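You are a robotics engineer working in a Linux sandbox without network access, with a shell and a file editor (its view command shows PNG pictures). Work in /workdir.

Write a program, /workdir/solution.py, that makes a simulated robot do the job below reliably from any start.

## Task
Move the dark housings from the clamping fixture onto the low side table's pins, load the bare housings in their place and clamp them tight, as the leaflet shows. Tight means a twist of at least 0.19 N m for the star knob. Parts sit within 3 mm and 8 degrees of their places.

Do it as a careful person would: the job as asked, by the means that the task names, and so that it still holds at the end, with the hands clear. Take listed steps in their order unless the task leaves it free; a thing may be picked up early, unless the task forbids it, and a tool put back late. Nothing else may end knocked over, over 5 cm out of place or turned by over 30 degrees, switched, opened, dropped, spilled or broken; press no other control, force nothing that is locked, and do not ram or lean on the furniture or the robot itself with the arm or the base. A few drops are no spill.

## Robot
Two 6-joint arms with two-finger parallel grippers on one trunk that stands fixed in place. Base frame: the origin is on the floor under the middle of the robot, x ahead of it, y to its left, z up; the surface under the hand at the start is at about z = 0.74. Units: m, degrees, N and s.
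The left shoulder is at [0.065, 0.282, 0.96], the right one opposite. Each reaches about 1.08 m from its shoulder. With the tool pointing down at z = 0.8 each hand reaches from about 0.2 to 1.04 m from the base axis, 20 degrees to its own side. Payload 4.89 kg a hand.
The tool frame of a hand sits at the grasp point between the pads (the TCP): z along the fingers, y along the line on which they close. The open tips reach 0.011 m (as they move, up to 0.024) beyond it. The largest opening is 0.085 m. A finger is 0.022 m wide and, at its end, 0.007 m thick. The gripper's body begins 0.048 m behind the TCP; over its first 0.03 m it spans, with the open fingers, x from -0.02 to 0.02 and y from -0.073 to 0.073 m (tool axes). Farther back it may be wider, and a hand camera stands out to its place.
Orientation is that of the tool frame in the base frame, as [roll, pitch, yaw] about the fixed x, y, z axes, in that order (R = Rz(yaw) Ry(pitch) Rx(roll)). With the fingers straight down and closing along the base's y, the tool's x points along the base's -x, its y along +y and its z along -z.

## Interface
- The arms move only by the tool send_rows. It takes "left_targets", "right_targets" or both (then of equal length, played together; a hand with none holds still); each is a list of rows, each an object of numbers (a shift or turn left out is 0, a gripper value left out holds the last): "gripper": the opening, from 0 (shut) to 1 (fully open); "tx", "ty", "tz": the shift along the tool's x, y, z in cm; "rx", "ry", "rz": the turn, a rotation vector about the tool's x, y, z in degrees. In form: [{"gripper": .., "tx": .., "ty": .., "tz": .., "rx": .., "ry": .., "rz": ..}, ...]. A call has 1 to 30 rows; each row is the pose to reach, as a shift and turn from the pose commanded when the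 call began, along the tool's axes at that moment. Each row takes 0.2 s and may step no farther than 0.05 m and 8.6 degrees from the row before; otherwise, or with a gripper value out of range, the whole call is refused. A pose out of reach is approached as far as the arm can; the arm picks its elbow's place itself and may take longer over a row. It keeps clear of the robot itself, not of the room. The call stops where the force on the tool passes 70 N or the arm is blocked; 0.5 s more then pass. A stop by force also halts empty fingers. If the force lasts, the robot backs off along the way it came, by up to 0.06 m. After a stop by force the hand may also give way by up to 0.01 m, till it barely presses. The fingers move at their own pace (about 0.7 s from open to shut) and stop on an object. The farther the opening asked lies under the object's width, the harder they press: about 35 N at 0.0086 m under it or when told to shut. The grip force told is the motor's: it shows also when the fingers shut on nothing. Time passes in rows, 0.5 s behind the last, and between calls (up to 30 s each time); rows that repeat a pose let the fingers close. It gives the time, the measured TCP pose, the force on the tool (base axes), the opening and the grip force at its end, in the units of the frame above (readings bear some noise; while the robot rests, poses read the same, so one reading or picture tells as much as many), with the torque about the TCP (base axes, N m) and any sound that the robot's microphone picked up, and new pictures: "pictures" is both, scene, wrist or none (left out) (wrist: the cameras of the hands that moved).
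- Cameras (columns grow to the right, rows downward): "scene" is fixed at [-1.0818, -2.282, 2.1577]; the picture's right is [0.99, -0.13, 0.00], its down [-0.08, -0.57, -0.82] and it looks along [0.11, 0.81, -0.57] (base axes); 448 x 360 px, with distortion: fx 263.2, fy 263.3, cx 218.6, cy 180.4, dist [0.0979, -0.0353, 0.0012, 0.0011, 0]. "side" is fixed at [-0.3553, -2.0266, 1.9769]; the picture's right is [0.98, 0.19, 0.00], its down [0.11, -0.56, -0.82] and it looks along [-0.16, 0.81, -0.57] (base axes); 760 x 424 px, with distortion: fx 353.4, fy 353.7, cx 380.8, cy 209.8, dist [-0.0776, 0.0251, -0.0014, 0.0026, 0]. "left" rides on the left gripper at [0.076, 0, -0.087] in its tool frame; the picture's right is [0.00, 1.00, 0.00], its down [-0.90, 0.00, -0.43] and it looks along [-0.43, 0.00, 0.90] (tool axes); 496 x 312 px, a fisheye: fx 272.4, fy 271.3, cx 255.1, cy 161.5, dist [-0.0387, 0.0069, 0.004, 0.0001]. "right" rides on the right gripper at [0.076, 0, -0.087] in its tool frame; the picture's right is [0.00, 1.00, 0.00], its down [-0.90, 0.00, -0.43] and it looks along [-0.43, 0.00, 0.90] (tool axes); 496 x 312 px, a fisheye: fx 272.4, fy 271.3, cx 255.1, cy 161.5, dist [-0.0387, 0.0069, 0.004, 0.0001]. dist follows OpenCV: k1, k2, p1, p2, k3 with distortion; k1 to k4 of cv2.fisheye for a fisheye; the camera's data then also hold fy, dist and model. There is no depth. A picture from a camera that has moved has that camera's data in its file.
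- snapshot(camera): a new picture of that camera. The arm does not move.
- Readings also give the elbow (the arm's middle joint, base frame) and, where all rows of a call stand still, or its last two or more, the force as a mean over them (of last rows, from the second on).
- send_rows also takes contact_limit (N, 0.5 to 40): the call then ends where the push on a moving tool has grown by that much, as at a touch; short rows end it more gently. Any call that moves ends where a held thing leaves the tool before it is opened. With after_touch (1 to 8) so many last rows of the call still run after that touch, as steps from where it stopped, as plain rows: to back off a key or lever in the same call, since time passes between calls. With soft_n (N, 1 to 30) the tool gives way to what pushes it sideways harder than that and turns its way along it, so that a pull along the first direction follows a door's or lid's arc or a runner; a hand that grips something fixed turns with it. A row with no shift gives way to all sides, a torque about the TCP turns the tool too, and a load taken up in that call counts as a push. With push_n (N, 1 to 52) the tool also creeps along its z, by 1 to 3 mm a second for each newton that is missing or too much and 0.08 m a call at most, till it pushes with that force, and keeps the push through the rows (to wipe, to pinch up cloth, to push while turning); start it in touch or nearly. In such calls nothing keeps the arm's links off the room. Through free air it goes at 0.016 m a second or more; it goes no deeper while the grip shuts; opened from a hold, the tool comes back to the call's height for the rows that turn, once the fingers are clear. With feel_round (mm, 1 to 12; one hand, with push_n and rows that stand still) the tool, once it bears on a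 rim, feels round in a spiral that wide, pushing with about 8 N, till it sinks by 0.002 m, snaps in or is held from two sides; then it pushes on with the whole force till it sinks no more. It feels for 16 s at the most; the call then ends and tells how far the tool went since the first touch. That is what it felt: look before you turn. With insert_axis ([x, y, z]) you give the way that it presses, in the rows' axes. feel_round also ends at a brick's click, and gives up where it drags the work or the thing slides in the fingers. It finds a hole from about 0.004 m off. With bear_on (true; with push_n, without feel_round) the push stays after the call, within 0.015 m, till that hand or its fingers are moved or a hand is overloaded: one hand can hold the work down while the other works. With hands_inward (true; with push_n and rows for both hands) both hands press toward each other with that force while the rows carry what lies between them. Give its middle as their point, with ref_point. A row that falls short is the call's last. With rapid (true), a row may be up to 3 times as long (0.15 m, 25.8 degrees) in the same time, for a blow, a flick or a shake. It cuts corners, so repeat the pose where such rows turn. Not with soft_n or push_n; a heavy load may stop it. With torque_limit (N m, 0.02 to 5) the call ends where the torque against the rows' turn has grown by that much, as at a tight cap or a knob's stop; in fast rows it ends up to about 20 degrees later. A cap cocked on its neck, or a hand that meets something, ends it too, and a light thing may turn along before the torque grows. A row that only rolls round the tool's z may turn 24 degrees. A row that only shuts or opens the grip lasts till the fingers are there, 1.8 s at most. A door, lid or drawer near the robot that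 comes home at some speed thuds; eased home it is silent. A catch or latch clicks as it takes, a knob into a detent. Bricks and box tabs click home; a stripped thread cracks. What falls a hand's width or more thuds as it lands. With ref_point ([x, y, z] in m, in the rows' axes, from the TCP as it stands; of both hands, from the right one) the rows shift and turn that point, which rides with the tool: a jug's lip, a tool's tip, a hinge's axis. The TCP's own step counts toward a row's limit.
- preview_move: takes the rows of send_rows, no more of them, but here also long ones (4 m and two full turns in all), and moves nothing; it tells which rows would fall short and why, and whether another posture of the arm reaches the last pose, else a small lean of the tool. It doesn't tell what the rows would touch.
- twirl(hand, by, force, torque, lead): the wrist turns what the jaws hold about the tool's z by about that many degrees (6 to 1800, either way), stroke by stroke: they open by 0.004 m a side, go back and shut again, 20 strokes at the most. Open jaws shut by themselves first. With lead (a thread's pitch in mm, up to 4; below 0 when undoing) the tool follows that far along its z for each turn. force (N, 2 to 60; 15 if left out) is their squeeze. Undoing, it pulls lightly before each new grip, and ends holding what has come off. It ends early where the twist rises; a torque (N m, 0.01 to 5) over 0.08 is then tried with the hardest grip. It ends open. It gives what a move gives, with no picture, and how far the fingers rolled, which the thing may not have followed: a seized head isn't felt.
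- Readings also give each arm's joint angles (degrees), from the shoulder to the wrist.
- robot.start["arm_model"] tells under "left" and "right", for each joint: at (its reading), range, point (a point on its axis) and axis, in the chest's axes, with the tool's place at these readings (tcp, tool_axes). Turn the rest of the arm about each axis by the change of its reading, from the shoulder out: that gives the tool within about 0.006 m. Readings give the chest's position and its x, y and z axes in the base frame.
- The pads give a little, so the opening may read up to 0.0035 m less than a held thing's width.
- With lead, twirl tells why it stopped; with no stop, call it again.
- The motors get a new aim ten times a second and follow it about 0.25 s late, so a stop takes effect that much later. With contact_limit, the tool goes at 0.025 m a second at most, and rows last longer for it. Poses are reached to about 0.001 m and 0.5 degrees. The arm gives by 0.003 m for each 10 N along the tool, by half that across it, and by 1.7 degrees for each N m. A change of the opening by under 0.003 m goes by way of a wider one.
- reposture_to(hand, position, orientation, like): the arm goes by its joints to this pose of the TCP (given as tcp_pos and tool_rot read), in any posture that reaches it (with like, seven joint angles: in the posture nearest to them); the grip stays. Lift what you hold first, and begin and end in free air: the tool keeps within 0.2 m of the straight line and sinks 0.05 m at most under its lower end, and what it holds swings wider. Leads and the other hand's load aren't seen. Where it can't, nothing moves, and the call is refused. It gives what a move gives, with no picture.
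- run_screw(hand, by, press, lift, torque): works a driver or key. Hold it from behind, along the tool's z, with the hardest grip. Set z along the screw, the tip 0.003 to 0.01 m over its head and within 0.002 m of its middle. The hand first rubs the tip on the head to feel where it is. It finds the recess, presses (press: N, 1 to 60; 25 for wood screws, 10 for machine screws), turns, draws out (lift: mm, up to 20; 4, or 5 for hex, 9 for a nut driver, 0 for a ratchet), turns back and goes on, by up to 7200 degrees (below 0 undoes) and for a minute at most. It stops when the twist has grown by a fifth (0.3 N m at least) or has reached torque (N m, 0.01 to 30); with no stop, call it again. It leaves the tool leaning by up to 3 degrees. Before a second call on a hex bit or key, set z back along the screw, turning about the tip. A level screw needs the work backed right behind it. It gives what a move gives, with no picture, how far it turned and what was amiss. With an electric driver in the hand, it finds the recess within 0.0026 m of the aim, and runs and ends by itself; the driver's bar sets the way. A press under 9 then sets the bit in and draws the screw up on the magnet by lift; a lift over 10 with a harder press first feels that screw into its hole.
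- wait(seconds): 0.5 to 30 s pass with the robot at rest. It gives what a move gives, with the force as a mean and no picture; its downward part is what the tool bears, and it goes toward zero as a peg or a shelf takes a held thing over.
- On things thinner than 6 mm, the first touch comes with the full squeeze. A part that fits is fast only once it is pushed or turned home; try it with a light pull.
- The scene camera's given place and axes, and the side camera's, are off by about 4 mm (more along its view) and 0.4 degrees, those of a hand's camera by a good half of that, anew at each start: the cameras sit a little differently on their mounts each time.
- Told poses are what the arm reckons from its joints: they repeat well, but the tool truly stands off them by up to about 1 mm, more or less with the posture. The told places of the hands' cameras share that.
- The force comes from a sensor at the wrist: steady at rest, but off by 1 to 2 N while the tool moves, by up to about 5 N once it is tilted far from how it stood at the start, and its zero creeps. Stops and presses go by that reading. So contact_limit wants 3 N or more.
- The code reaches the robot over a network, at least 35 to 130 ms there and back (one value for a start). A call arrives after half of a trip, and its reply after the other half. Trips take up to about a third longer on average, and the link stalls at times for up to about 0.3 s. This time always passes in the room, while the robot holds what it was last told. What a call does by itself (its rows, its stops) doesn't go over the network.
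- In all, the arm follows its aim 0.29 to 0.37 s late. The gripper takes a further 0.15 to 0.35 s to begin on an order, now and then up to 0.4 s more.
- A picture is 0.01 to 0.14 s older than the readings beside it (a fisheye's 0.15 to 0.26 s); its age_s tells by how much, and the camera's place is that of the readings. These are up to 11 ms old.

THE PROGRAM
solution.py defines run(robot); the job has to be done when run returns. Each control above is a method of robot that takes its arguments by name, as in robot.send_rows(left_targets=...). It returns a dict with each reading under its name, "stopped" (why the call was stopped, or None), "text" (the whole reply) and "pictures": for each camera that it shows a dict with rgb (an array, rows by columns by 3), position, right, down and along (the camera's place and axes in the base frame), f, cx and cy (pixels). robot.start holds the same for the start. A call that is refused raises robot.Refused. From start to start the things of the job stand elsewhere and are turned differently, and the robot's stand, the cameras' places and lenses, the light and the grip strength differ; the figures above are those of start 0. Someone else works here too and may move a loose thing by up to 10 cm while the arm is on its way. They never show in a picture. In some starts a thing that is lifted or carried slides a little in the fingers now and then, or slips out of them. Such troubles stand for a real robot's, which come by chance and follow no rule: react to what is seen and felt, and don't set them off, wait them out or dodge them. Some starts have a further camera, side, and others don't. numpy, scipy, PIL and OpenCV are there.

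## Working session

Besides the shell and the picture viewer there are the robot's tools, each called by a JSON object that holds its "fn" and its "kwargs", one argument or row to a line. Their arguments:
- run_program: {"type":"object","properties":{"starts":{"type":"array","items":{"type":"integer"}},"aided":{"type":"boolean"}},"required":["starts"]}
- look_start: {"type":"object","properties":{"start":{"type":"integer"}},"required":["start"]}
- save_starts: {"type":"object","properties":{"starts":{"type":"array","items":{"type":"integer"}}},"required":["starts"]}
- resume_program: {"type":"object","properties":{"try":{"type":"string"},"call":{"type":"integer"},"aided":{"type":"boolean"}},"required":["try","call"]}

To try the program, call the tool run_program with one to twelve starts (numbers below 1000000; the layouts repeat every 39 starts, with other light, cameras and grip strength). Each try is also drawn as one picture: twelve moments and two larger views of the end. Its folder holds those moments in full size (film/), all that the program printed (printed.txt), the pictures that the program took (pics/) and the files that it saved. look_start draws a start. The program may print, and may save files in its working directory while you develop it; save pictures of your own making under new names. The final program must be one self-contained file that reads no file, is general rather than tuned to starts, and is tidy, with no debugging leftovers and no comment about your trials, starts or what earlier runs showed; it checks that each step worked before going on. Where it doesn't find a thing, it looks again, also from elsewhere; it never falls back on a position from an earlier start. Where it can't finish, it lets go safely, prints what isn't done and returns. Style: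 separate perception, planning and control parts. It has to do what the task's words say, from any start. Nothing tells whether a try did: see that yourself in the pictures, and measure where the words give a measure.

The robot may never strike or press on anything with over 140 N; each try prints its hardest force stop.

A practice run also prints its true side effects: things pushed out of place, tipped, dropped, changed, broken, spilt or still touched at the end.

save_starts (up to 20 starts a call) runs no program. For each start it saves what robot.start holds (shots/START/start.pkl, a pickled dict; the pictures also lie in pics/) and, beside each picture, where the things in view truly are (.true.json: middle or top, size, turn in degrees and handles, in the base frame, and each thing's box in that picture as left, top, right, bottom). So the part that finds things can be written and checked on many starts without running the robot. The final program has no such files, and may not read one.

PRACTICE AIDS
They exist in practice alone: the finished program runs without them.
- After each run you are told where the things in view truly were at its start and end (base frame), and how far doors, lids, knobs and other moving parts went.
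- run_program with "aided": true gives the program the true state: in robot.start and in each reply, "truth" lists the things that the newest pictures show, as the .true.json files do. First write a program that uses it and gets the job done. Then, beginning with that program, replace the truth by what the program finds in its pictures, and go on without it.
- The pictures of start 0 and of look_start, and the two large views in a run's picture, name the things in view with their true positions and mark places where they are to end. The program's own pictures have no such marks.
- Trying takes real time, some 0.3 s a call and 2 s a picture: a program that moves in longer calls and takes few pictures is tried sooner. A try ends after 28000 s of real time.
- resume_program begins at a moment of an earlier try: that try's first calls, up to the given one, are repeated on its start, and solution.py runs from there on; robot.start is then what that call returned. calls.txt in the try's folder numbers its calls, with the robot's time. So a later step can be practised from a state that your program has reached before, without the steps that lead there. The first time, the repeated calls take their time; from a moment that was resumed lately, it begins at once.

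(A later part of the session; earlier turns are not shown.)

```bash
cd /workdir; cat src/44_planner.py; cat src/50_control.py
```

```text
# ---------------------------------------------------------------------------------------------
# Planning: picks, drops and routes
# ---------------------------------------------------------------------------------------------

PARKED = {"right": shift(0.45, -0.57, 1.15) @ DOWN, "left": shift(0.45, 0.57, 1.15) @ DOWN}
LEAST_ROOM, AMPLE_ROOM = 2.5 * MM, 12 * MM
RELAY_COST = 7.0            # of setting a part down on the way and gripping it anew
LIFTS = np.array([shift(z=height * MM) for height in (0, 12, 25, 40, 60, 80)])


@dataclass
class Drop:
    """Where a held part is to go: onto a station's seat, or else onto a free spot of the table."""
    pose: np.ndarray
    cost: float = 0.0
    station: Thing = None


@dataclass
class Hold:
    """A hand's grip on a thing."""
    hand: str
    thing: Thing
    grip: Grip

    @property
    def tool(self):
        return self.thing.pose @ self.grip.pose

    @property
    def points(self):
        """Points all over the gripper and the thing, in the tool frame."""
        return np.vstack([self.grip.points(), carry(inverse(self.grip.pose), self.thing.shape.skin[::2])])


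def tool_lean(tools):
    return 180.0 - lean_of(tools)


def parked_arm(hand, kinematics):
    """The room that a parked hand and the root of its arm take up."""
    shape = Shape("parked arm", spacing=100)
    shape.prism(disc(0, 0, 110), -350, 30, "", PARKED[hand])
    shape.prism(disc(*kinematics.points[0, :2] / MM, 215), 800, 1450, "")
    return Thing(shape, np.eye(4))


class Planner:
    """Chooses hands, grips, places and paths that leave room to everything in the scene."""

    def __init__(self, scene, start):
        self.scene = scene
        self.arms = {hand: Kinematics(start, hand) for hand in HANDS}
        self.parked = {hand: parked_arm(hand, self.arms[hand]) for hand in HANDS}
        self.failures = []      # tool poses at which something went wrong

    @property
    def floor(self):
        """The height over which a hand may travel, above any loose part and any unseen station."""
        return TABLE_Z + (0.125 if all(self.scene.all(shape) for shape in STATIONS) else 0.29)

    def room(self, hand, tools, points, without=None, least_slack=0.3):
        """The least room that points riding on the tool, and the arm, leave along some poses."""
        joints, slack = self.arms[hand].solve(tools)
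        if slack.min() < least_slack or np.abs(np.diff(joints, axis=0)).max(initial=0.0) > 1.0:
            return -np.inf
        return self._rooms(hand, tools, joints, points, without).min()

    def best_hold(self, things, seats):
        """The hold that most cheaply brings one of some things to a seat, or else out into the open."""
        best, limit = None, np.inf
        for thing in things:
            drops = seats + ([] if self.in_the_open(thing) else self.spots(thing))
            for bound, hold in self.holds(thing):
                if bound + (0.0 if hold.grip.steady else RELAY_COST) >= limit:
                    continue
                cost = bound + self.cramp(hold, hold.tool, hold.grip.spare)
                drop = cost < limit and self.best_drop(hold, drops, limit - cost, tries=30)
                if drop and self.way_out(hold) is not None:
                    best, limit = hold, cost + drop.cost
        return best

    def first_hold(self, things):
        """A hold on the first of some things that can be brought out into the open."""
        return next(filter(None, (self.best_hold([thing], []) for thing in things)), None)

    def best_grip(self, thing):
        """The cheapest steady hold on a thing that stays where it is."""
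        costs = [(bound + self.cramp(hold, hold.tool, hold.grip.spare), hold)
                 for bound, hold in self.holds(thing) if hold.grip.steady]
        cost, hold = min(costs, key=lambda entry: entry[0], default=(np.inf, None))
        return hold if cost < np.inf else None

    def holds(self, thing):
        """The holds on a thing that are in reach, each after a lower bound of its cost, in that order."""
        grips = grips_of(thing.shape)
        tools = thing.pose @ np.array([grip.pose for grip in grips])
        lever = np.linalg.norm((tools[:, :3, 3] - thing.middle)[:, :2], axis=1)
        bounds = [grip.cost for grip in grips] + tool_lean(tools) / 45 + lever / (20 * MM) + self._blame(tools)
        found = [(bounds[index] + 0.5 * (hand == "left"), Hold(hand, thing, grips[index])) for hand in HANDS
                 for index in np.flatnonzero((self.arms[hand].solve(tools)[1] > 1) & (tool_lean(tools) < 52))]
        return sorted(found, key=lambda entry: entry[0])

    def cramp(self, hold, tool, spare, least_slack=1.0):
        """The cost of the lack of room for a hold at a tool pose and for the open hand's way there."""
        shut, opened = hold.grip.points(), hold.grip.points(spare)
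        if min(lowest(tool, shut), lowest(tool, opened)) < TABLE_Z + 1.2 * MM:
            return np.inf
        room = self.room(hold.hand, tool[None], shut, hold.thing, least_slack)
        if room > LEAST_ROOM:
            room = min(room, self.room(hold.hand, tool @ APPROACH, opened, hold.thing, least_slack))
        return max(AMPLE_ROOM - room, 0.0) / (3 * MM) if room > LEAST_ROOM else np.inf

    def way_out(self, hold):
        """Tool poses that lift a gripped thing clear: straight up, or first aside from an edge that it would graze."""
        asides = [(0.0, 0.0)] + [(far * np.cos(way), far * np.sin(way)) for far in (12 * MM, 25 * MM, 40 * MM)
                                 for way in np.radians(np.arange(0, 360, 45))]
        skin, others = carry(hold.thing.pose, hold.thing.shape.skin), self.scene.others(hold.thing)
        least = [min(gaps(skin, [other]), 3 * MM) - 1.5 * MM for other in others]
        may_slide, narrow_way = skin[:, 2].min() < TABLE_Z + 3 * MM, None
        for aside in asides:
            way = np.array([(0, 0, 0), (0, 0, 3 * MM), (*aside, 3 * MM), (*aside, 85 * MM)])
            moves = np.vstack([np.linspace(start, end, 2 + int(np.linalg.norm(end - start) / (4 * MM)))
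                               for start, end in zip(way, way[1:])])
            if (all(gaps(skin + moves[:, None], [other]).min() > room for other, room in zip(others, least))
                    and self.room(hold.hand, frame(moves[::3]) @ hold.tool, hold.grip.points(), hold.thing) > MM):
                tools = frame([*way[:-1], (*aside, LIFT[hold.thing.shape])]) @ hold.tool
                if not may_slide or gaps(skin + moves[moves[:, 2] > 8 * MM, None], others).min() > 4 * MM:
                    return tools
                narrow_way = tools if narrow_way is None else narrow_way
        return narrow_way

    def best_drop(self, hold, drops, limit=np.inf, tries=200):
        """The cheapest of some drops for a held thing, if one of the most promising costs less than a limit."""
        drops = [drop for drop in drops if drop.cost < limit and (hold.grip.steady or not drop.station)]
        if not drops:
            return None
        tools = np.array([drop.pose for drop in drops]) @ hold.grip.pose
        lean, seat = tool_lean(tools), np.array([bool(drop.station) for drop in drops])
        joints, slack = self.arms[hold.hand].solve(tools)
        swing = np.abs(joints - self.arms[hold.hand].solve(hold.tool[None])[0]).max(axis=1)
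        bounds = [drop.cost for drop in drops] + lean / np.where(seat, 20, 45) + swing / 10 + self._blame(tools)
        over_table = np.minimum(lowest(tools, hold.grip.points()) - TABLE_Z + MM,
                                link_gaps(self.arms[hold.hand], joints, []))
        bounds[(slack < 1) | (over_table < LEAST_ROOM) | (lean > np.where(seat, 34, 95))] = np.inf
        best = None
        for index in np.argsort(bounds)[:tries]:
            if bounds[index] >= limit:
                break
            cost = bounds[index] + self.cramp(hold, tools[index], NARROW)
            if cost < limit and self._lands(hold, drops[index]) and self._leads_on(hold.thing, drops[index]):
                best, limit = replace(drops[index], cost=cost), cost
        return best

    def spots(self, thing, over=0.0):
        """Drops on, or a little over, free spots of the table near a thing: upright, or else halfway to that."""
        places = np.array(list(itertools.product(np.arange(0.38, 0.87, 0.03), np.arange(-0.78, 0.28, 0.03))))
        places = places[self._openness(places, thing) > 8 * MM]
        if not len(places):
            return []
        costs = RELAY_COST + 3.0 * np.linalg.norm(places - thing.middle[:2], axis=1)
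        costs += np.maximum(40 * MM - self._openness(places, thing), 0.0) / (12 * MM)
        rests = [(0.0, np.eye(4))] + [(RELAY_COST, rest) for rest in halfway_rests(thing) if lean_of(thing.pose) > 60]
        drops = []
        for extra, rest in rests:
            rest = rest @ shift(*-thing.shape.middle)
            rest = shift(z=TABLE_Z + over - lowest(rest, thing.shape.skin)) @ rest
            turned = [turn("z", yaw) @ rest for yaw in range(0, 360, 30)]
            drops += [Drop(shift(*places[index]) @ pose, costs[index] + extra)
                      for index in np.argsort(costs)[:75:3] for pose in turned]
        return drops

    def in_the_open(self, thing):
        return lean_of(thing.pose) < 5 and self._openness(thing.middle[None, :2], thing)[0] > 0

    def viewpoints(self, place, attempt, count=3):
        """A hand, and tool poses from which it sees a place from different sides; each attempt gets others."""
        aimed = shift(z=-0.28) @ shift(x=0.1)
        tools = np.array([shift(*place, TABLE_Z + 0.05) @ turn("z", yaw) @ turn("y", lean) @ DOWN @ aimed
                          for yaw in np.arange(0, 360, 45) + 70 * attempt for lean in (0, 15)])
        points = gripper_points(FULL_OPENING)
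        free = {hand: [tool for tool in tools if self.room(hand, tool[None], points, least_slack=1.0) > AMPLE_ROOM
                       and lowest(tool, points) > self.floor] for hand in HANDS}
        hand = max(HANDS, key=lambda side: len(free[side]))
        chosen = free[hand][:1]
        while len(chosen) < min(count, len(free[hand])):
            chosen.append(max(free[hand], key=lambda tool: apart(np.array(chosen), tool)[0].min()))
        return hand, chosen

    def route(self, hand, start, goal, points, carrying=False):
        """Legs of tool poses that lead up from a start, over everything, and down to a goal.

        The last loose part goes low over the free table for as long as it can, where a slip does no harm.
        """
        arm, floor, approach = self.arms[hand], self.floor, start[None]
        if carrying and sum(thing.seated for thing in self.scene.things) == sum(map(EXPECTED.get, PARTS)) - 1:
            floor, approach = min(floor, lowest(goal, points) - 11 * MM), self._level_way(hand, start, goal, points)
        start = approach[-1]
        wanted = min(AMPLE_ROOM, *(self.room(hand, end[None], points) - 2 * MM for end in (start, goal)))

        def raised(pose, rise, pull):
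            inward = unit((arm.points[0] - pose[:3, 3]) * (1, 1, 0)) * pull
            return frame(inward + UP * max(floor + rise - lowest(pose, points), 0.0)) @ pose

        for rise, pull in itertools.product((0.01, 0.05, 0.1, 0.13, 0.17, 0.22), (0.0, 0.05, 0.12, -0.05)):
            ends = np.array([raised(start, rise, pull), raised(goal, rise, pull)])
            first, last = arm.solve(ends)[0]
            over = arm.forward(np.linspace(first, last, 3 + int(np.abs(last - first).max() / 0.04)))[0]
            legs = [line(start, ends[0], 12), over, line(ends[1], goal, 12)]
            if (lowest(over, points).min() > floor
                    and all(self.room(hand, leg, points) >= wanted > -np.inf for leg in legs)):
                return [approach, *legs]
        return None

    def _level_way(self, hand, start, goal, points):
        """Tool poses at the height of a start that lead around the stations toward a goal."""
        offsets = np.array(list(itertools.product(np.arange(-24, 25) * 25 * MM, repeat=2)))
        inside = [self.scene.margin_on_table(place) > 70 * MM for place in start[:2, 3] + offsets]
        tools = frame(at_height(offsets[inside], 0)) @ start
        joints, slack = self.arms[hand].solve(tools)
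        tools, joints = tools[slack > 1], joints[slack > 1]
        tools = np.array([start, *tools[self._rooms(hand, tools, joints, points) > 1.5 * AMPLE_ROOM]])
        lengths = distance_matrix(tools[:, :2, 3], tools[:, :2, 3]) + 1e-6
        costs, previous = dijkstra(lengths * (lengths < 40 * MM), indices=0, return_predecessors=True)
        way = [np.argmin(costs + 5.0 * np.linalg.norm(tools[:, :2, 3] - goal[:2, 3], axis=1))]
        while way[0]:
            way.insert(0, previous[way[0]])
        return tools[way] if self.room(hand, tools[way], points) > LEAST_ROOM else start[None]

    def _rooms(self, hand, tools, joints, points, without=None):
        """The room that points riding on the tool, and the arm, leave at each of some poses."""
        things = self.scene.others(without) + [self.parked[other] for other in HANDS if other != hand]
        return np.minimum(gaps(carry(tools, points), things), link_gaps(self.arms[hand], joints, things))

    def _lands(self, hold, drop):
        """Whether the shut hand and its thing come straight down to a drop without touching another part."""
        beside = [thing for thing in self.scene.others(hold.thing) if thing is not drop.station
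                  and carry(thing.pose, thing.shape.skin)[:, 2].max() > drop.pose[2, 3] + 12 * MM]
        return (gaps(carry(LIFTS @ drop.pose, hold.thing.shape.skin), beside).min() > LEAST_ROOM
                and self.room(hold.hand, LIFTS @ drop.pose @ hold.grip.pose, hold.grip.points(), hold.thing,
                              least_slack=1.0) > LEAST_ROOM)

    def _leads_on(self, thing, drop):
        """Whether a thing is upright at a drop, or lies there so that it can easily be stood up."""
        return lean_of(drop.pose) < 60 or any(
            self.cramp(replace(hold, thing=thing), hold.tool, hold.grip.spare) < 1.0
            for _, hold in self.holds(Thing(thing.shape, drop.pose)) if tool_lean(hold.grip.pose) < 50)

    def _blame(self, tools):
        """An extra cost for tool poses like those at which something went wrong."""
        costs = np.zeros(len(tools))
        for failure in self.failures:
            distance, angle = apart(failure, tools)
            costs += 1.5 * ((distance < 25 * MM) & (angle < 20))
        return costs

    def _openness(self, places, thing):
        """How much more than the least room places on the table leave a thing, within the right arm's reach."""
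        reach = np.linalg.norm(places - self.arms["right"].points[0, :2], axis=1)
        outlines = [cv2.convexHull(carry(other.pose, other.shape.skin)[:, :2].astype(np.float32))
                    for other in self.scene.others(thing)]
        rooms = [min([self.scene.margin_on_table(place)] + [-depth_in(outline, place) for outline in outlines])
                 for place in places]
        return np.min([np.subtract(rooms, max(thing.shape.radius + 13 * MM, 75 * MM)), reach - 0.35, 0.83 - reach],
                      axis=0)
# ---------------------------------------------------------------------------------------------
# Control: one arm
# ---------------------------------------------------------------------------------------------

class Trouble(Exception):
    """A step didn't go as planned."""


def eased(length):
    """Marks from 0 to a length, at most 1 apart, and closer together toward both ends."""
    for count in itertools.count(1):
        speeds = np.minimum(np.minimum(np.arange(count), np.arange(count)[::-1]) + 1, 3) / 3
        if speeds.sum() >= length:
            return np.cumsum(speeds) * length / speeds.sum()


class Arm:
    """Moves one hand and keeps its latest readings."""

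    ROW_TURN = np.radians(7.0)
    CALL_LENGTH = 14            # in full rows

    def __init__(self, robot, hand):
        self.robot, self.hand, self.reading = robot, hand, robot.start
        self.camera = Camera()
        self.opening = self.width       # as last ordered

    @property
    def pose(self):
        return tool_pose(self.reading, self.hand)

    @property
    def width(self):
        return self.reading[f"{self.hand}_gripper_width"]

    def follow(self, path, pace=40 * MM, guard=None):
        """Go through tool poses at a pace (m a row). With a guard (N), stop at a touch and tell so."""
        path = np.array([self.pose, *path])
        steps = step_of(inverse(path[:-1]) @ path[1:])
        lengths = 1e-6 + np.maximum(np.linalg.norm(steps[:, :3], axis=1) / pace,
                                    np.linalg.norm(steps[:, 3:], axis=1) / self.ROW_TURN)
        starts = np.cumsum(lengths) - lengths
        calls = int(np.ceil(lengths.sum() / self.CALL_LENGTH))
        for call in range(calls):
            marks = call * lengths.sum() / calls + eased(lengths.sum() / calls)
            index = np.searchsorted(starts, marks) - 1
            poses = path[index] @ motion(steps[index] * ((marks - starts[index]) / lengths[index])[:, None])
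            stopped = self._send(step_of(inverse(self.pose) @ poses), **({"contact_limit": guard} if guard else {}))
            if stopped and guard and "changed by as much as was asked" in stopped:
                return True
            distance, angle = apart(self.pose, poses[-1])
            if stopped or distance > 8 * MM or angle > 4:
                raise Trouble(f"the {self.hand} hand didn't get through: {stopped or 'it fell short'}")
        return False

    def set_opening(self, opening):
        opening = min(opening, FULL_OPENING)
        if abs(opening - self.opening) > 3 * MM:
            self.opening = opening
            self._call("send_rows", **{f"{self.hand}_targets": [{"gripper": float(opening / FULL_OPENING)}]})

    def look(self):
        self._send(np.zeros((1, 6)), pictures="wrist")
        return View(self.camera, self.reading, self.hand)

    def wait(self, seconds):
        self._call("wait", seconds=seconds)

    def screw(self, degrees, torque):
        """Turn what lies between the fingers down a thread; tells how far it went and whether it stopped."""
        stopped = self._call("twirl", hand=self.hand, by=degrees, force=15, torque=torque, lead=THREAD_LEAD / MM)
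        self.opening = self.width
        return abs(self.reading.get("fingers rolled", 0.0)) / 360 * THREAD_LEAD, bool(stopped)

    def twist(self, degrees, torque):
        """Turn the tool slowly about its z; tells whether the twist rose to a torque on the way."""
        steps = np.outer(np.linspace(0, np.radians(degrees), 16)[1:], (0, 0, 0, 0, 0, 1))
        return "torque grew" in (self._send(steps, torque_limit=torque) or "")

    def _send(self, steps, **options):
        rows = [dict(zip(("tx", "ty", "tz", "rx", "ry", "rz"), map(float, (*step[:3] * 100, *np.degrees(step[3:])))))
                for step in steps]
        return self._call("send_rows", **{f"{self.hand}_targets": rows}, **options)

    def _call(self, control, **arguments):
        try:
            self.reading = getattr(self.robot, control)(**arguments)
        except self.robot.Refused as refusal:
            raise Trouble(f"the robot refused: {refusal}") from refusal
        return self.reading["stopped"]
```

```bash
cd /workdir; cat src/30_views.py src/34_scene.py; ls runs/028_start70033/pics | head -50 | tr '\n' ' '; cat runs/028_start70033/pics/$(ls runs/028_start70033/pics | grep json | sed -n 6p)
```

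```text
# ---------------------------------------------------------------------------------------------
# Perception: pictures
# ---------------------------------------------------------------------------------------------

# Log ratios red/green and blue/green of each colour, relative to those of the table top.
TINTS = {GREEN: (0.0, 0.0), LIGHT: (0.17, 0.15), YELLOW: (0.27, -0.22), BLUE: (-0.02, 0.33),
         TAN: (0.40, -0.07), CREAM: (0.21, 0.05)}
DARK_BELOW = -0.25      # log brightness, relative to the table top, under which grey is dark
FACINGS = np.radians(np.arange(0, 180, 22.5))


def tool_pose(reading, hand):
    rotation = Rotation.from_euler("xyz", reading[f"{hand}_tool_rot"], degrees=True)
    return frame(reading[f"{hand}_tcp_pos"], rotation.as_matrix())


class Camera:
    """A hand's camera, with what the pictures have told about its mount and its colours."""

    def __init__(self):
        self.mount = np.zeros(6)
        self.table_colour = np.log([105.0, 128.0, 122.0])

    def colours_of(self, rgb):
        """The colour class of each pixel, judged against the green table top."""
        logs = np.log(rgb + 8.0)
        red, green, blue = np.moveaxis(logs, -1, 0)
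        table = (green - (red + blue) / 2 > 0.07) & (green > blue - 0.03) & (green > np.maximum(red + 0.06, 4.2))
        if table.mean() > 0.03:
            self.table_colour = np.median(logs[table], axis=0)
        logs -= self.table_colour
        red, blue = logs[..., 0] - logs[..., 1], logs[..., 2] - logs[..., 1]
        misfit = [(red - tint[0]) ** 2 + (blue - tint[1]) ** 2 for tint in TINTS.values()]
        colours = np.array(list(TINTS), np.uint8)[np.argmin(misfit, axis=0)]
        brightness = logs.mean(axis=-1)
        colours[np.isin(colours, (LIGHT, CREAM)) & (brightness < DARK_BELOW)] = DARK
        colours[brightness < -0.8] = DARK
        return colours


class View:
    """One fisheye picture of a hand's camera."""

    def __init__(self, camera, reading, hand):
        picture = reading["pictures"][hand]
        axes = np.transpose([picture["right"], picture["down"], picture["along"]])
        self.camera = camera
        self.told = frame(picture["position"], Rotation.from_matrix(axes).as_matrix())
        self.focal = np.array([picture["f"], picture["fy"]])
        self.centre = np.array([picture["cx"], picture["cy"]])
        self.lens = np.r_[picture["dist"][::-1], 1.0]
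        self.tool = tool_pose(reading, hand)
        smooth = cv2.GaussianBlur(np.array(picture["rgb"], np.float32), (0, 0), 0.7)
        self.slopes = [cv2.Sobel(smooth, -1, *order, scale=0.125) for order in ((1, 0), (0, 1))]
        self.colours = camera.colours_of(smooth)
        self._mask_gripper(reading[f"{hand}_gripper_width"])

    @property
    def pose(self):
        return self.told @ motion(self.camera.mount)

    def project(self, points):
        """Pixel coordinates of points in the base frame."""
        pose = self.pose
        local = (points - pose[:3, 3]) @ pose[:3, :3]
        radius = np.hypot(local[..., 0], local[..., 1]) + 1e-9
        angle = np.minimum(np.arctan2(radius, local[..., 2]), 1.5)
        scale = angle * np.polyval(self.lens, angle ** 2) / radius
        return local[..., :2] * scale[..., None] * self.focal + self.centre

    def colours_at(self, pixels):
        """Colour classes at pixel coordinates; MASKED outside the picture and on the gripper."""
        return self.colours[self.cells(pixels)]

    def cells(self, pixels):
        """The rows and the columns nearest to pixel coordinates."""
        index = np.clip(np.rint(pixels), 0, np.array(self.colours.shape[::-1]) - 1).astype(int)
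        return index[..., 1], index[..., 0]

    @cached_property
    def nearness(self):
        """For each of some directions, how near each pixel lies to an edge that faces that way (0 to 1)."""
        channel = np.argmax(np.hypot(*self.slopes), axis=-1)[..., None]
        du, dv = (np.take_along_axis(slope, channel, axis=-1)[..., 0] for slope in self.slopes)
        edges = cv2.Canny(np.int16(du * 16), np.int16(dv * 16), 32, 64, L2gradient=True) > 0
        alike = np.abs(np.cos(np.arctan2(dv, du) - FACINGS[:, None, None])) > 0.92
        distances = [cv2.distanceTransform(np.uint8(~(edges & way & (self.colours != MASKED))), cv2.DIST_L2, 3)
                     for way in alike]
        return np.exp(-np.square(np.minimum(distances, 20.0) / 2.7))

    def _mask_gripper(self, opening):
        height, width = self.colours.shape
        pixels = np.stack(np.meshgrid(np.arange(1.5, width, 4), np.arange(1.5, height, 4)), axis=-1)
        offsets = (pixels - self.centre) / self.focal
        bent = np.linalg.norm(offsets, axis=-1, keepdims=True)
        angle = bent / np.polyval(self.lens, bent ** 2)
        rays = np.concatenate([unit(offsets) * np.sin(angle), np.cos(angle)], axis=-1)
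        in_tool = inverse(self.tool) @ self.pose
        hidden = finger_shape(opening).hides(carry(in_tool, rays.reshape(-1, 3)), in_tool[:3, 3], 1.5 * MM)
        mask = cv2.resize(hidden.reshape(rays.shape[:2]).astype(np.uint8), (width, height))
        self.colours[mask > 0] = MASKED
        self.colours[:3] = self.colours[-3:] = self.colours[:, :3] = self.colours[:, -3:] = MASKED
# ---------------------------------------------------------------------------------------------
# Perception: finding the things
# ---------------------------------------------------------------------------------------------

class Overhead:
    """Maps, level by level, of the colours that a set of views sees over the table."""

    CELL, LEVEL, BORDER = 5 * MM, 6 * MM, 56

    def __init__(self, views):
        self.views = views
        self.places = np.stack(np.meshgrid(np.arange(0.15, 1.2, self.CELL), np.arange(-0.9, 0.55, self.CELL),
                                           indexing="ij"), axis=-1)
        self.seen, self.maps = {}, {}

    def likeness(self, colour, level):
        """How much each place of a level looks like a colour, with a border all round."""
        if level not in self.seen:
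            points = np.dstack([self.places, np.full(self.places.shape[:2], TABLE_Z + level * self.LEVEL)])
            self.seen[level] = np.array([view.colours_at(view.project(points)) for view in self.views])
        if (colour, level) not in self.maps:
            seen = self.seen[level]
            shown = seen != MASKED
            likeness = ((LIKENESS[colour][seen] * shown).sum(axis=0) + 0.15) / (shown.sum(axis=0) + 0.5)
            likeness = likeness.astype(np.float32)
            if colour == YELLOW:
                likeness = cv2.dilate(likeness, np.ones((2, 2)))
            self.maps[colour, level] = np.pad(likeness, self.BORDER, constant_values=0.3)
        return self.maps[colour, level]

    def table_outline(self):
        """The corners of the green table top."""
        green = self.likeness(GREEN, 0)[self.BORDER:-self.BORDER, self.BORDER:-self.BORDER] > 0.6
        places = self.places[cv2.erode(green.astype(np.uint8), np.ones((5, 5))) > 0]
        return places[ConvexHull(places).vertices]

    def guesses(self, shape, rests):
        """Things of a shape, in any of its resting ways, where the colours suggest them; the likeliest first."""
        rows, columns = self.places.shape[:2]
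        best, which = np.zeros((rows, columns), np.float32), np.zeros((rows, columns), int)
        for index, rest in enumerate(rests):
            points = carry(rest, shape.patches[:, :3] - 2 * MM * shape.patches[:, 3:6]) - (0.0, 0.0, TABLE_Z)
            weights = shape.patches[:, 7] * np.clip(0.4 + shape.patches[:, 3:6] @ rest[2, :3], 0.0, 1.0)
            cells = np.rint(points / (self.CELL, self.CELL, self.LEVEL)).astype(int) + (self.BORDER, self.BORDER, 0)
            score = np.zeros_like(best)
            for (i, j, level), colour, weight in zip(cells, shape.patches[:, 6].astype(int), weights / weights.sum()):
                if weight > 0:
                    cv2.scaleAdd(self.likeness(colour, level)[i:i + rows, j:j + columns], weight, score, score)
            which[score > best] = index
            best = np.maximum(best, score)
        peaks = (best == cv2.dilate(best, np.ones((11, 11)))) & (best > 0.45)
        for i, j in sorted(np.argwhere(peaks), key=lambda cell: -best[tuple(cell)]):
            yield Thing(shape, shift(*self.places[i, j]) @ rests[which[i, j]])


def standing(shape, yaw_step, heights=(0,)):
    """Upright poses of a shape, with its middle over the origin, at heights (mm) over the table."""
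    return [shift(z=TABLE_Z + height * MM) @ turn("z", yaw) @ shift(*-shape.middle[:2])
            for height in heights for yaw in np.arange(0, 360 / shape.symmetry, yaw_step)]


def lying(shape, heights, roll, yaws):
    """Poses of a shape on its side, with its middle at heights (mm) and the given way of it facing down."""
    return [shift(z=TABLE_Z + height * MM) @ turn("z", yaw) @ turn("y", 90) @ turn("z", -roll) @ shift(*-shape.middle)
            for height in heights for yaw in yaws]


def resting_ways(shape, usual):
    """Sets of poses in which a shape may rest: the usual ones, or else the others."""
    halves = np.arange(0, 360, 15).reshape(2, -1)
    if shape in STATIONS:
        return [standing(shape, 5)] if usual else []
    if usual:
        return [standing(shape, 15, (0, 13, 26, 66)) if shape in HOUSINGS else standing(shape, 10)]
    if shape in HOUSINGS:
        tilts = [(0, 0, 0, 16 * np.cos(way), 16 * np.sin(way), 0) for way in np.radians(np.arange(0, 360, 60))]
        leaning = [nudged(rest, np.radians(tilt), rest[:3, 3] + 42 * MM * UP)
                   for rest in standing(shape, 20, (8,)) for tilt in tilts]
        return [leaning] + [lying(shape, (27, 47, 95), roll, yaws) for roll in (61, -61, 121, -121) for yaws in halves]
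    raised = [standing(shape, 10, heights) for heights in ((14, 26), (63, 75), (110, 120, 132), (145, 153))]
    return raised + [lying(shape, (18, 36, 82), 0, yaws) for yaws in halves if shape is KNOB]


def usual_play(shape):
    """How far the pose of a thing that was just found may be off."""
    if shape in STATIONS:
        return play((8, 8, 0.05), (0.02, 0.02, 3))
    return play((4, 4, 4), (9, 9, 10)) if shape in HOUSINGS else play((4, 4, 2), (2, 2, 8))


def raised_to(thing, height):
    """A thing's pose, raised as far as it takes for no part of it to lie under a height."""
    return shift(z=max(height - lowest(thing.pose, thing.shape.skin), 0.0)) @ thing.pose


def ground(thing):
    """Put a thing that all but rests on the table exactly there."""
    if lean_of(thing.pose) < 4 and abs(thing.pose[2, 3] - TABLE_Z) < 4 * MM:
        level = turn("z", np.degrees(np.arctan2(thing.pose[1, 0], thing.pose[0, 0])))
        thing.pose = shift(*(thing.pivot - carry(level, thing.shape.pivot[None])[0])[:2], TABLE_Z) @ level
    else:
        thing.pose = raised_to(thing, TABLE_Z)


class Scene:
    """The things on the table, as far as the pictures have shown them."""

    FAINT_FIT, FAIR_FIT, GOOD_FIT = 0.11, 0.16, 0.28

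    def __init__(self):
        self.things = []
        self.table = None

    def all(self, shape):
        return [thing for thing in self.things if thing.shape is shape]

    def others(self, thing):
        return [other for other in self.things if other is not thing]

    def parts_near(self, places, reach):
        """The parts within reach of any of some places, the nearest first."""
        gap = {thing: np.linalg.norm(places - thing.middle, axis=1).min() for thing in self.things}
        return [thing for thing in sorted(gap, key=gap.get) if thing.shape in PARTS and gap[thing] < reach]

    @contextmanager
    def without(self, things):
        """Pretend for a while that some things aren't there."""
        kept, self.things = self.things, [thing for thing in self.things if thing not in things]
        yield
        self.things = kept

    def lacks(self, shape):
        return EXPECTED[shape] - len(self.all(shape))

    def missing(self):
        return [shape for shape in EXPECTED if self.lacks(shape)]

    def margin_on_table(self, place):
        """How far a place lies inside the table's edge."""
        return depth_in(self.table, place)

    def fit(self, thing, views):
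        """How well views bear a thing out, from 0 to 1."""
        return likeness(thing, best_views(thing, views, self.things), self.things)

    def settle(self, thing, views, spread=None):
        """Fit a thing of roughly known pose to views; returns how well it fits."""
        spread = usual_play(thing.shape) if spread is None else spread
        views, others = best_views(thing, views, self.things), self.others(thing)
        reaches = (9, 6, 4, 3, 2) if thing.shape is LEAFLET else (4, 3, 2, 2)

        def snapped(pose):
            rival = Thing(thing.shape, pose)
            fit_edges({rival: spread}, views, others, reaches)
            rival.pose = raised_to(rival, TABLE_Z - 2.5 * MM)
            return likeness(rival, views, others), rival.pose

        starts = thing.pose, search_colours(thing, views, others, spread)
        fit, thing.pose = max(map(snapped, starts), key=itemgetter(0))
        if thing.shape in LOOKALIKE:
            reversed_fit, reversed_pose = snapped(thing.pose @ LOOKALIKE[thing.shape])
            if reversed_fit > 1.1 * fit:
                fit, thing.pose = reversed_fit, reversed_pose
        return fit

    def survey(self, views, calibrate=False):
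        """Drop the things that the views contradict and look for all that are missing."""
        cameras = list(dict.fromkeys(view.camera for view in views)) if calibrate else []
        for thing in [thing for thing in self.things if self._shows(views, thing) and not self._fixed(thing)]:
            if not self._borne_out(thing, views):
                self.things.remove(thing)
        for least in (self.FAIR_FIT, self.GOOD_FIT):
            known = list(self.things)
            for kinds in (STATIONS, PARTS):
                overhead = Overhead(views)
                if self.table is None:
                    self.table = overhead.table_outline()
                for usual in (True, False):
                    self._look_for(kinds, usual, overhead, least)
                free = [thing for thing in self.things if calibrate or thing not in known]
                if free:
                    plays = {thing: usual_play(thing.shape) for thing in free}
                    fit_edges(plays, views, self.things, (5, 4, 3, 2, 2), cameras)
            self.things = [thing for thing in self.things if thing in known or self.fit(thing, views) > self.GOOD_FIT]
            if not self.missing():
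                break
        for thing in self.things:
            ground(thing)

    def _fixed(self, thing):
        """Whether a thing isn't to be doubted: a bench's fitting, or a seated part that another may cover."""
        covers = [other for other in self.things if np.linalg.norm((other.middle - thing.middle)[:2]) < 0.1
                  and other.middle[2] > thing.middle[2] + 10 * MM and other.shape in PARTS]
        return thing.shape in (FIXTURE, SIDE_TABLE) or thing.seated and bool(covers or self.missing())

    def _borne_out(self, thing, views):
        """Whether views show a thing at its pose or close by; a seated part gets the benefit of a doubt."""
        before, fit = thing.pose, self.fit(thing, views)
        if fit > self.GOOD_FIT or self.settle(thing, views) > self.GOOD_FIT:
            return True
        thing.pose = before
        return thing.seated and fit > self.FAINT_FIT

    def _shows(self, views, thing):
        """Whether some views show a thing well from close by."""
        close = [view for view in views if np.linalg.norm(view.pose[:3, 3] - thing.middle) < 0.56]
        return exposure(thing, close, self.things) > 0.23

    def _look_for(self, kinds, usual, overhead, least):
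        def possible(guess):
            return self._can_rest(guess) and self._shows(overhead.views, guess)

        guesses = []
        for shape in filter(self.lacks, kinds):
            for rests in resting_ways(shape, usual):
                guesses += itertools.islice(filter(possible, overhead.guesses(shape, rests)), self.lacks(shape) + 2)
        fits = {guess: self.settle(guess, overhead.views) for guess in guesses}
        for guess in sorted(guesses, key=fits.get, reverse=True):
            if fits[guess] > least and self.lacks(guess.shape) and possible(guess):
                self.things.append(guess)

    def _can_rest(self, guess):
        """Whether a guess lies over the table, on it or on one of the things, and inside none of them."""
        skin = carry(guess.pose, guess.shape.skin[::3])
        core = 0.75 * skin + 0.25 * guess.middle
        return (self.margin_on_table(guess.middle) > (-0.1 if guess.shape in STATIONS else 0.0)
                and min([skin[:, 2].min() - TABLE_Z] + [thing.distance(skin).min() for thing in self.things]) < 10 * MM
                and all(np.mean(thing.distance(core) < -2 * MM) < 0.1 for thing in self.things))
000_left.json 000_left.png 000_right.json 000_right.png 000_scene.json 000_scene.png 000_side.json 000_side.png 004_right.json 004_right.png 006_right.json 006_right.png 009_right.json 009_right.png 012_right.json 012_right.png 014_right.json 014_right.png 017_right.json 017_right.png 019_right.json 019_right.png 023_left.json 023_left.png 026_left.json 026_left.png 028_left.json 028_left.png 034_right.json 034_right.png 039_right.json 039_right.png 044_right.json 044_right.png 048_right.json 048_right.png 052_right.json 052_right.png 057_right.json 057_right.png 063_left.json 063_left.png 067_left.json 067_left.png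 072_left.json 072_left.png 077_right.json 077_right.png 081_right.json 081_right.png {"position": [0.7191, -0.5617, 1.1783], "right": [1.0, 0.0005, -0.0015], "down": [0.0008, -0.9632, 0.2689], "along": [-0.0014, -0.2689, -0.9632], "f": 272.4, "cx": 255.1, "cy": 161.5, "fy": 271.3, "dist": [-0.0387, 0.0069, 0.004, 0.0001], "model": "fisheye", "age_s": 0.21}
```

```bash
cd /workdir; cat src/32_fitting.py; sed -n 1,60p tmp/t23.py
```

```text
# ---------------------------------------------------------------------------------------------
# Perception: fitting shapes to pictures
# ---------------------------------------------------------------------------------------------

def likeness_table():
    """How well a seen colour (column) bears out an expected one (row)."""
    table = np.eye(NOT_DARK + 1, MASKED + 1, dtype=np.float32)
    table[NOT_DARK] = 1.0 - table[DARK]
    table[:, MASKED] = 0.4
    table[DARK, LIGHT] = 0.2
    table[LIGHT, [CREAM, DARK]] = 0.8, 0.3
    table[YELLOW, [CREAM, TAN]] = 0.4
    table[CREAM, [LIGHT, DARK]] = 0.3
    return table


def play(millimetres, degrees, axes=np.eye(3)):
    """How far a pose may be off along and about three axes, as a matrix that scales unit steps."""
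    return block_diag(axes * np.multiply(millimetres, MM), axes * np.radians(degrees))


LIKENESS = likeness_table()
MOUNT_PLAY = play((2.5, 2.5, 2.5), (0.35, 0.35, 0.35))


def in_sight(points, view, scene):
    """Which points show in a view, hidden neither by the gripper nor by a thing of the scene."""
    shows = view.colours_at(view.project(points)) != MASKED
    eye = view.pose[:3, 3]
    rays = unit(points - eye)
    for thing in scene:
        toward = thing.middle - eye
        close = np.flatnonzero(shows & (toward @ toward - (rays @ toward) ** 2 < thing.shape.radius ** 2))
        if len(close):
            local = carry(inverse(thing.pose), np.vstack([eye, points[close]]))
            shows[close] = ~thing.shape.hides(local[1:], local[0])
    return shows


def patch_weights(thing, view, scene):
    """How much each colour patch of a thing counts in a view."""
    patches = thing.shape.patches
    points = carry(thing.pose, patches[:, :3])
    facing = np.sum(patches[:, 3:6] @ thing.pose[:3, :3].T * unit(view.pose[:3, 3] - points), axis=1)
    return patches[:, 7] * np.maximum(facing, 0.0) * in_sight(points, view, {thing, *scene})


def exposure(thing, views, scene):
    """How much of a thing some views show; a clear view of it counts about a third."""
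    return sum(patch_weights(thing, view, scene).sum() for view in views) / thing.shape.patches[:, 7].sum()


def best_views(thing, views, scene, count=6):
    """The views that show most of a thing."""
    worth = [exposure(thing, [view], scene) / np.linalg.norm(view.pose[:3, 3] - thing.middle) for view in views]
    return [views[i] for i in np.argsort(worth)[::-1][:count] if worth[i] > 0.1 * max(worth)]


def colour_fit(thing, poses, views, scene):
    """For each of some poses near a thing's own, how well the views' colours agree (0 to 1)."""
    patches = thing.shape.patches
    total, weight = np.zeros(len(poses)), 1e-6
    for view in views:
        weights = patch_weights(thing, view, scene)
        used = weights > 0
        seen = view.colours_at(view.project(carry(poses, patches[used, :3])))
        total += LIKENESS[patches[used, 6].astype(int), seen] @ weights[used]
        weight += weights.sum()
    return total / weight


def search_colours(thing, views, scene, spread, rounds=6, tries=240, kept=20):
    """The pose near a thing's own at which its colours fit best, by sampling ever closer around good poses."""
    random = np.random.default_rng(0)
    moved, mean, cover = Thing(thing.shape, thing.pose), np.zeros(6), np.eye(6)
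    for _ in range(rounds):
        steps = random.multivariate_normal(mean, cover, tries)
        fits = colour_fit(moved, nudged(thing.pose, steps @ spread.T, thing.pivot), views, scene)
        best = steps[np.argsort(fits - 0.001 * np.sum(steps ** 2, axis=1))[-kept:]]
        mean, cover = best.mean(axis=0), 0.9 * (best - mean).T @ (best - mean) / kept + 0.1 * cover
        moved.pose = nudged(thing.pose, spread @ mean, thing.pivot)
    return moved.pose


def visible_contours(thing, view, scene):
    """Points and directions, in the base frame, of the thing's contours that show in a view."""
    contours = thing.shape.contours
    eye = carry(inverse(thing.pose), view.pose[None, :3, 3])
    contours = contours[np.linalg.norm(eye - contours[:, :3], axis=1) < contours[:, 13]]
    sight = unit(eye - contours[:, :3])
    one, other = np.sum(contours[:, 6:9] * sight, axis=1), np.sum(contours[:, 9:12] * sight, axis=1)
    contours = contours[np.where(contours[:, 12] > 0, np.maximum(one, other) > 0.1, one * other < 0)]
    contours = np.c_[carry(thing.pose, contours[:, :3]), contours[:, 3:6] @ thing.pose[:3, :3].T]
    return contours[in_sight(contours[:, :3], view, {thing, *scene})]


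def search_edges(thing, views, scene, spread, seed=0, tries=2000, kept=30):
    """A pose, among many around a thing's own, at which its contours run nearest to like edges."""
    random = np.random.default_rng(seed)
    outlines = []
    for view in views:
        contours = visible_contours(thing, view, scene)
        du, dv = (view.project(contours[:, :3] + MM * contours[:, 3:]) - view.project(contours[:, :3])).T
        facing = np.argmax(np.abs(np.sin(np.arctan2(dv, du) - FACINGS[:, None])), axis=0)
        outlines.append((view, facing, carry(inverse(thing.pose), contours[:, :3])))
    best = np.zeros((1, 6))
    for scatter in (1.0, 0.3, 0.12):
        steps = np.vstack([best, random.choice(best, tries) + random.normal(0.0, scatter, (tries, 6))])
        poses = nudged(thing.pose, steps @ spread.T, thing.middle)
        fits = sum(view.nearness[(facing, *view.cells(view.project(carry(poses, points))))].sum(axis=1)
                   for view, facing, points in outlines)
        best = steps[np.argsort(fits)[-kept:]]
    return nudged(thing.pose, spread @ best[-1], thing.middle)


def edge_offsets(contours, view, reach):
    """Look across each contour for the picture's edge.

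    Returns the edge's offset in pixels, how clear it is (0 to 1), and how many pixels the
    contour moves toward it for each metre that its point moves along the base axes.
    """
    points, directions = contours[:, :3], contours[:, 3:]
    pixels = view.project(points)
    change = (view.project(points[:, None] + 1e-4 * np.eye(3)) - pixels[:, None]) / 1e-4
    tangent = unit(np.einsum("nk,nkc->nc", directions, change))
    normal = tangent[:, ::-1] * (1, -1)
    offsets = np.arange(-reach - 0.5, reach + 0.6, 0.5)
    line = (pixels[:, None] + normal[:, None] * offsets[:, None]).astype(np.float32)
    du, dv = (cv2.remap(slope, line, None, cv2.INTER_LINEAR) for slope in view.slopes)
    across, lengthwise = (np.linalg.norm(du * way[:, :1, None] + dv * way[:, 1:, None], axis=-1)
                          for way in (normal, tangent))
    before, here, after = across[:, :-2], across[:, 1:-1], across[:, 2:]
    strength = np.maximum(here - lengthwise[:, 1:-1] - 1.5, 0.0)
    peak = (here >= before) & (here > after) & (view.colours_at(line[:, 1:-1]) != MASKED)
    clear = strength / (strength + 6.0) * peak
    best = np.arange(len(points)), np.argmax(clear * np.exp(-(offsets[1:-1] / reach) ** 2), axis=1)
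    vertex = 0.25 * (before - after)[best] / np.minimum((before - 2 * here + after)[best], -1e-6)
    return offsets[1:-1][best[1]] + np.clip(vertex, -0.25, 0.25), clear[best], np.einsum("nkc,nc->nk", change, normal)


def fit_edges(plays, views, scene, reaches=(4, 3, 2, 2), cameras=()):
    """Move things until their contours lie on the pictures' edges.

    `plays` maps each thing to how far its pose may be off. The mounts of the given cameras
    are adjusted along with the things.
    """
    slot = {unknown: slice(6 * i, 6 * i + 6) for i, unknown in enumerate([*plays, *cameras])}
    spread = block_diag(*plays.values(), *[MOUNT_PLAY] * len(cameras))
    stiffness = np.linalg.inv(spread @ spread.T)
    moved = np.concatenate([np.zeros(6 * len(plays)), *[camera.mount for camera in cameras]])
    for reach in reaches:
        matrix, pull = stiffness.copy(), -stiffness @ moved
        for view, thing in itertools.product(views, plays):
            contours = visible_contours(thing, view, scene)
            if not len(contours):
                continue
            offset, clear, way = edge_offsets(contours, view, reach)
            rows = np.zeros((len(contours), len(moved)))
            rows[:, slot[thing]] = np.c_[way, np.cross(contours[:, :3] - thing.middle, way)]
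            if view.camera in slot:
                axes, eye = view.pose[:3, :3], view.pose[:3, 3]
                rows[:, slot[view.camera]] = -np.c_[way @ axes, np.cross(contours[:, :3] - eye, way) @ axes]
            weights = clear / (1.0 + (3.0 * offset / reach) ** 2)
            matrix += rows.T * weights @ rows
            pull += rows.T @ (weights * offset)
        step = np.linalg.solve(matrix, pull)
        moved += step
        for thing in plays:
            thing.pose = nudged(thing.pose, step[slot[thing]], thing.middle)
        for camera in cameras:
            camera.mount = moved[slot[camera]].copy()


def edge_fit(thing, views, scene):
    """The share of a thing's visible contours that lie on a clear edge."""
    found, count = 0.0, 5
    for view in views:
        contours = visible_contours(thing, view, scene)
        if len(contours):
            offset, clear, _ = edge_offsets(contours, view, 2)
            found += np.sum(np.minimum(2.0 * clear, 1.0) * np.exp(-(offset / 1.1) ** 2))
            count += len(contours)
    return found / count


def likeness(thing, views, scene):
    """How well the colours and the edges in some views bear a thing out, from 0 to 1."""
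    return colour_fit(thing, thing.pose[None], views, scene)[0] ** 2 * edge_fit(thing, views, scene)


def refit(thing, views, scene, spread):
    """Fit a thing that may be well off its pose to the edges of close views; returns how well it fits."""
    others = [other for other in scene if other is not thing]
    poses = [thing.pose] + [search_edges(thing, views[-1:], others, spread, seed) for seed in range(3)]
    rivals = [Thing(thing.shape, pose) for pose in poses]
    for rival in rivals:
        fit_edges({rival: 0.7 * spread}, views, others)
    fits = [edge_fit(rival, views, others) - 0.02 * (rival is not rivals[0]) for rival in rivals]
    thing.pose = rivals[np.argmax(fits)].pose
    return max(fits)
# t23.py RUN... : replay the first look-around (and following survey) after each drop
import sys,re,glob,os; sys.path+=['/workdir/dev']
from dbg import *
for run in [os.path.basename(p) for a in sys.argv[1:] for p in sorted(glob.glob('/workdir/runs/'+a))]:
  L=stream(f'/workdir/runs/{run}/log.pks'); D=open(f'/workdir/runs/{run}/dev.txt').read().splitlines(); ev=None
  for line in D:
    m=re.match(r'\[(\d+) ',line)
    if not m: continue
    n=int(m[1])
    if 'DROPPED' in line or ('!!' in line and 'left the tool' in line): ev=n
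    if ev and 'LOOKED' in line:
        S,C,hold=state(run,ev); 
        V=[view_of(r,C) for r in L[ev:n] if r['pictures']][-3:]; T=truth([v.r for v in V])
        if not hold: print(run,ev,'no hold'); ev=None; continue
        for t in S.things:
            if t.shape in PARTS and t.pose[2,3]>.76 and lean_of(t.pose)<3: t.seated=True
        old=list(S.things); t0=time.time(); S.survey(V); out=[]
        for t in S.things:
            if t in old: continue
            c=[x for x in T if t.shape.name in x['name']]; x=min(c,key=lambda x:np.linalg.norm(t.middle-x['centre'])) if c else None
            R=t.pose[:3,:3]; mm=360/t.shape.symmetry
            out.append(f"{t.shape.name} fit {S.fit(t,V):.2f} ex {exposure(t,V,S.things):.2f} "+(f"d {np.linalg.norm(t.middle-x['centre'])*1e3:.0f} dyaw {(np.degrees(np.arctan2(R[1,0],R[0,0]))-x['yaw']-(30 if t.shape is KNOB else 0)+mm/2)%mm-mm/2:.0f} lean {lean_of(t.pose):.0f}/{x['tilt']}" if x else 'PHANTOM'))
        un=[(x['name'],x['centre'],x['tilt']) for x in T if x['name']!='leaflet' and any(s.name in x['name'] for s in PARTS) and not any(np.linalg.norm(t.middle-x['centre'])<.015 for t in S.things)]
        print(run[9:],ev,n,f'{time.time()-t0:.0f}s',hold[1],'->',out,'missing',[m.name for m in S.missing()],un or ''); ev=None
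```

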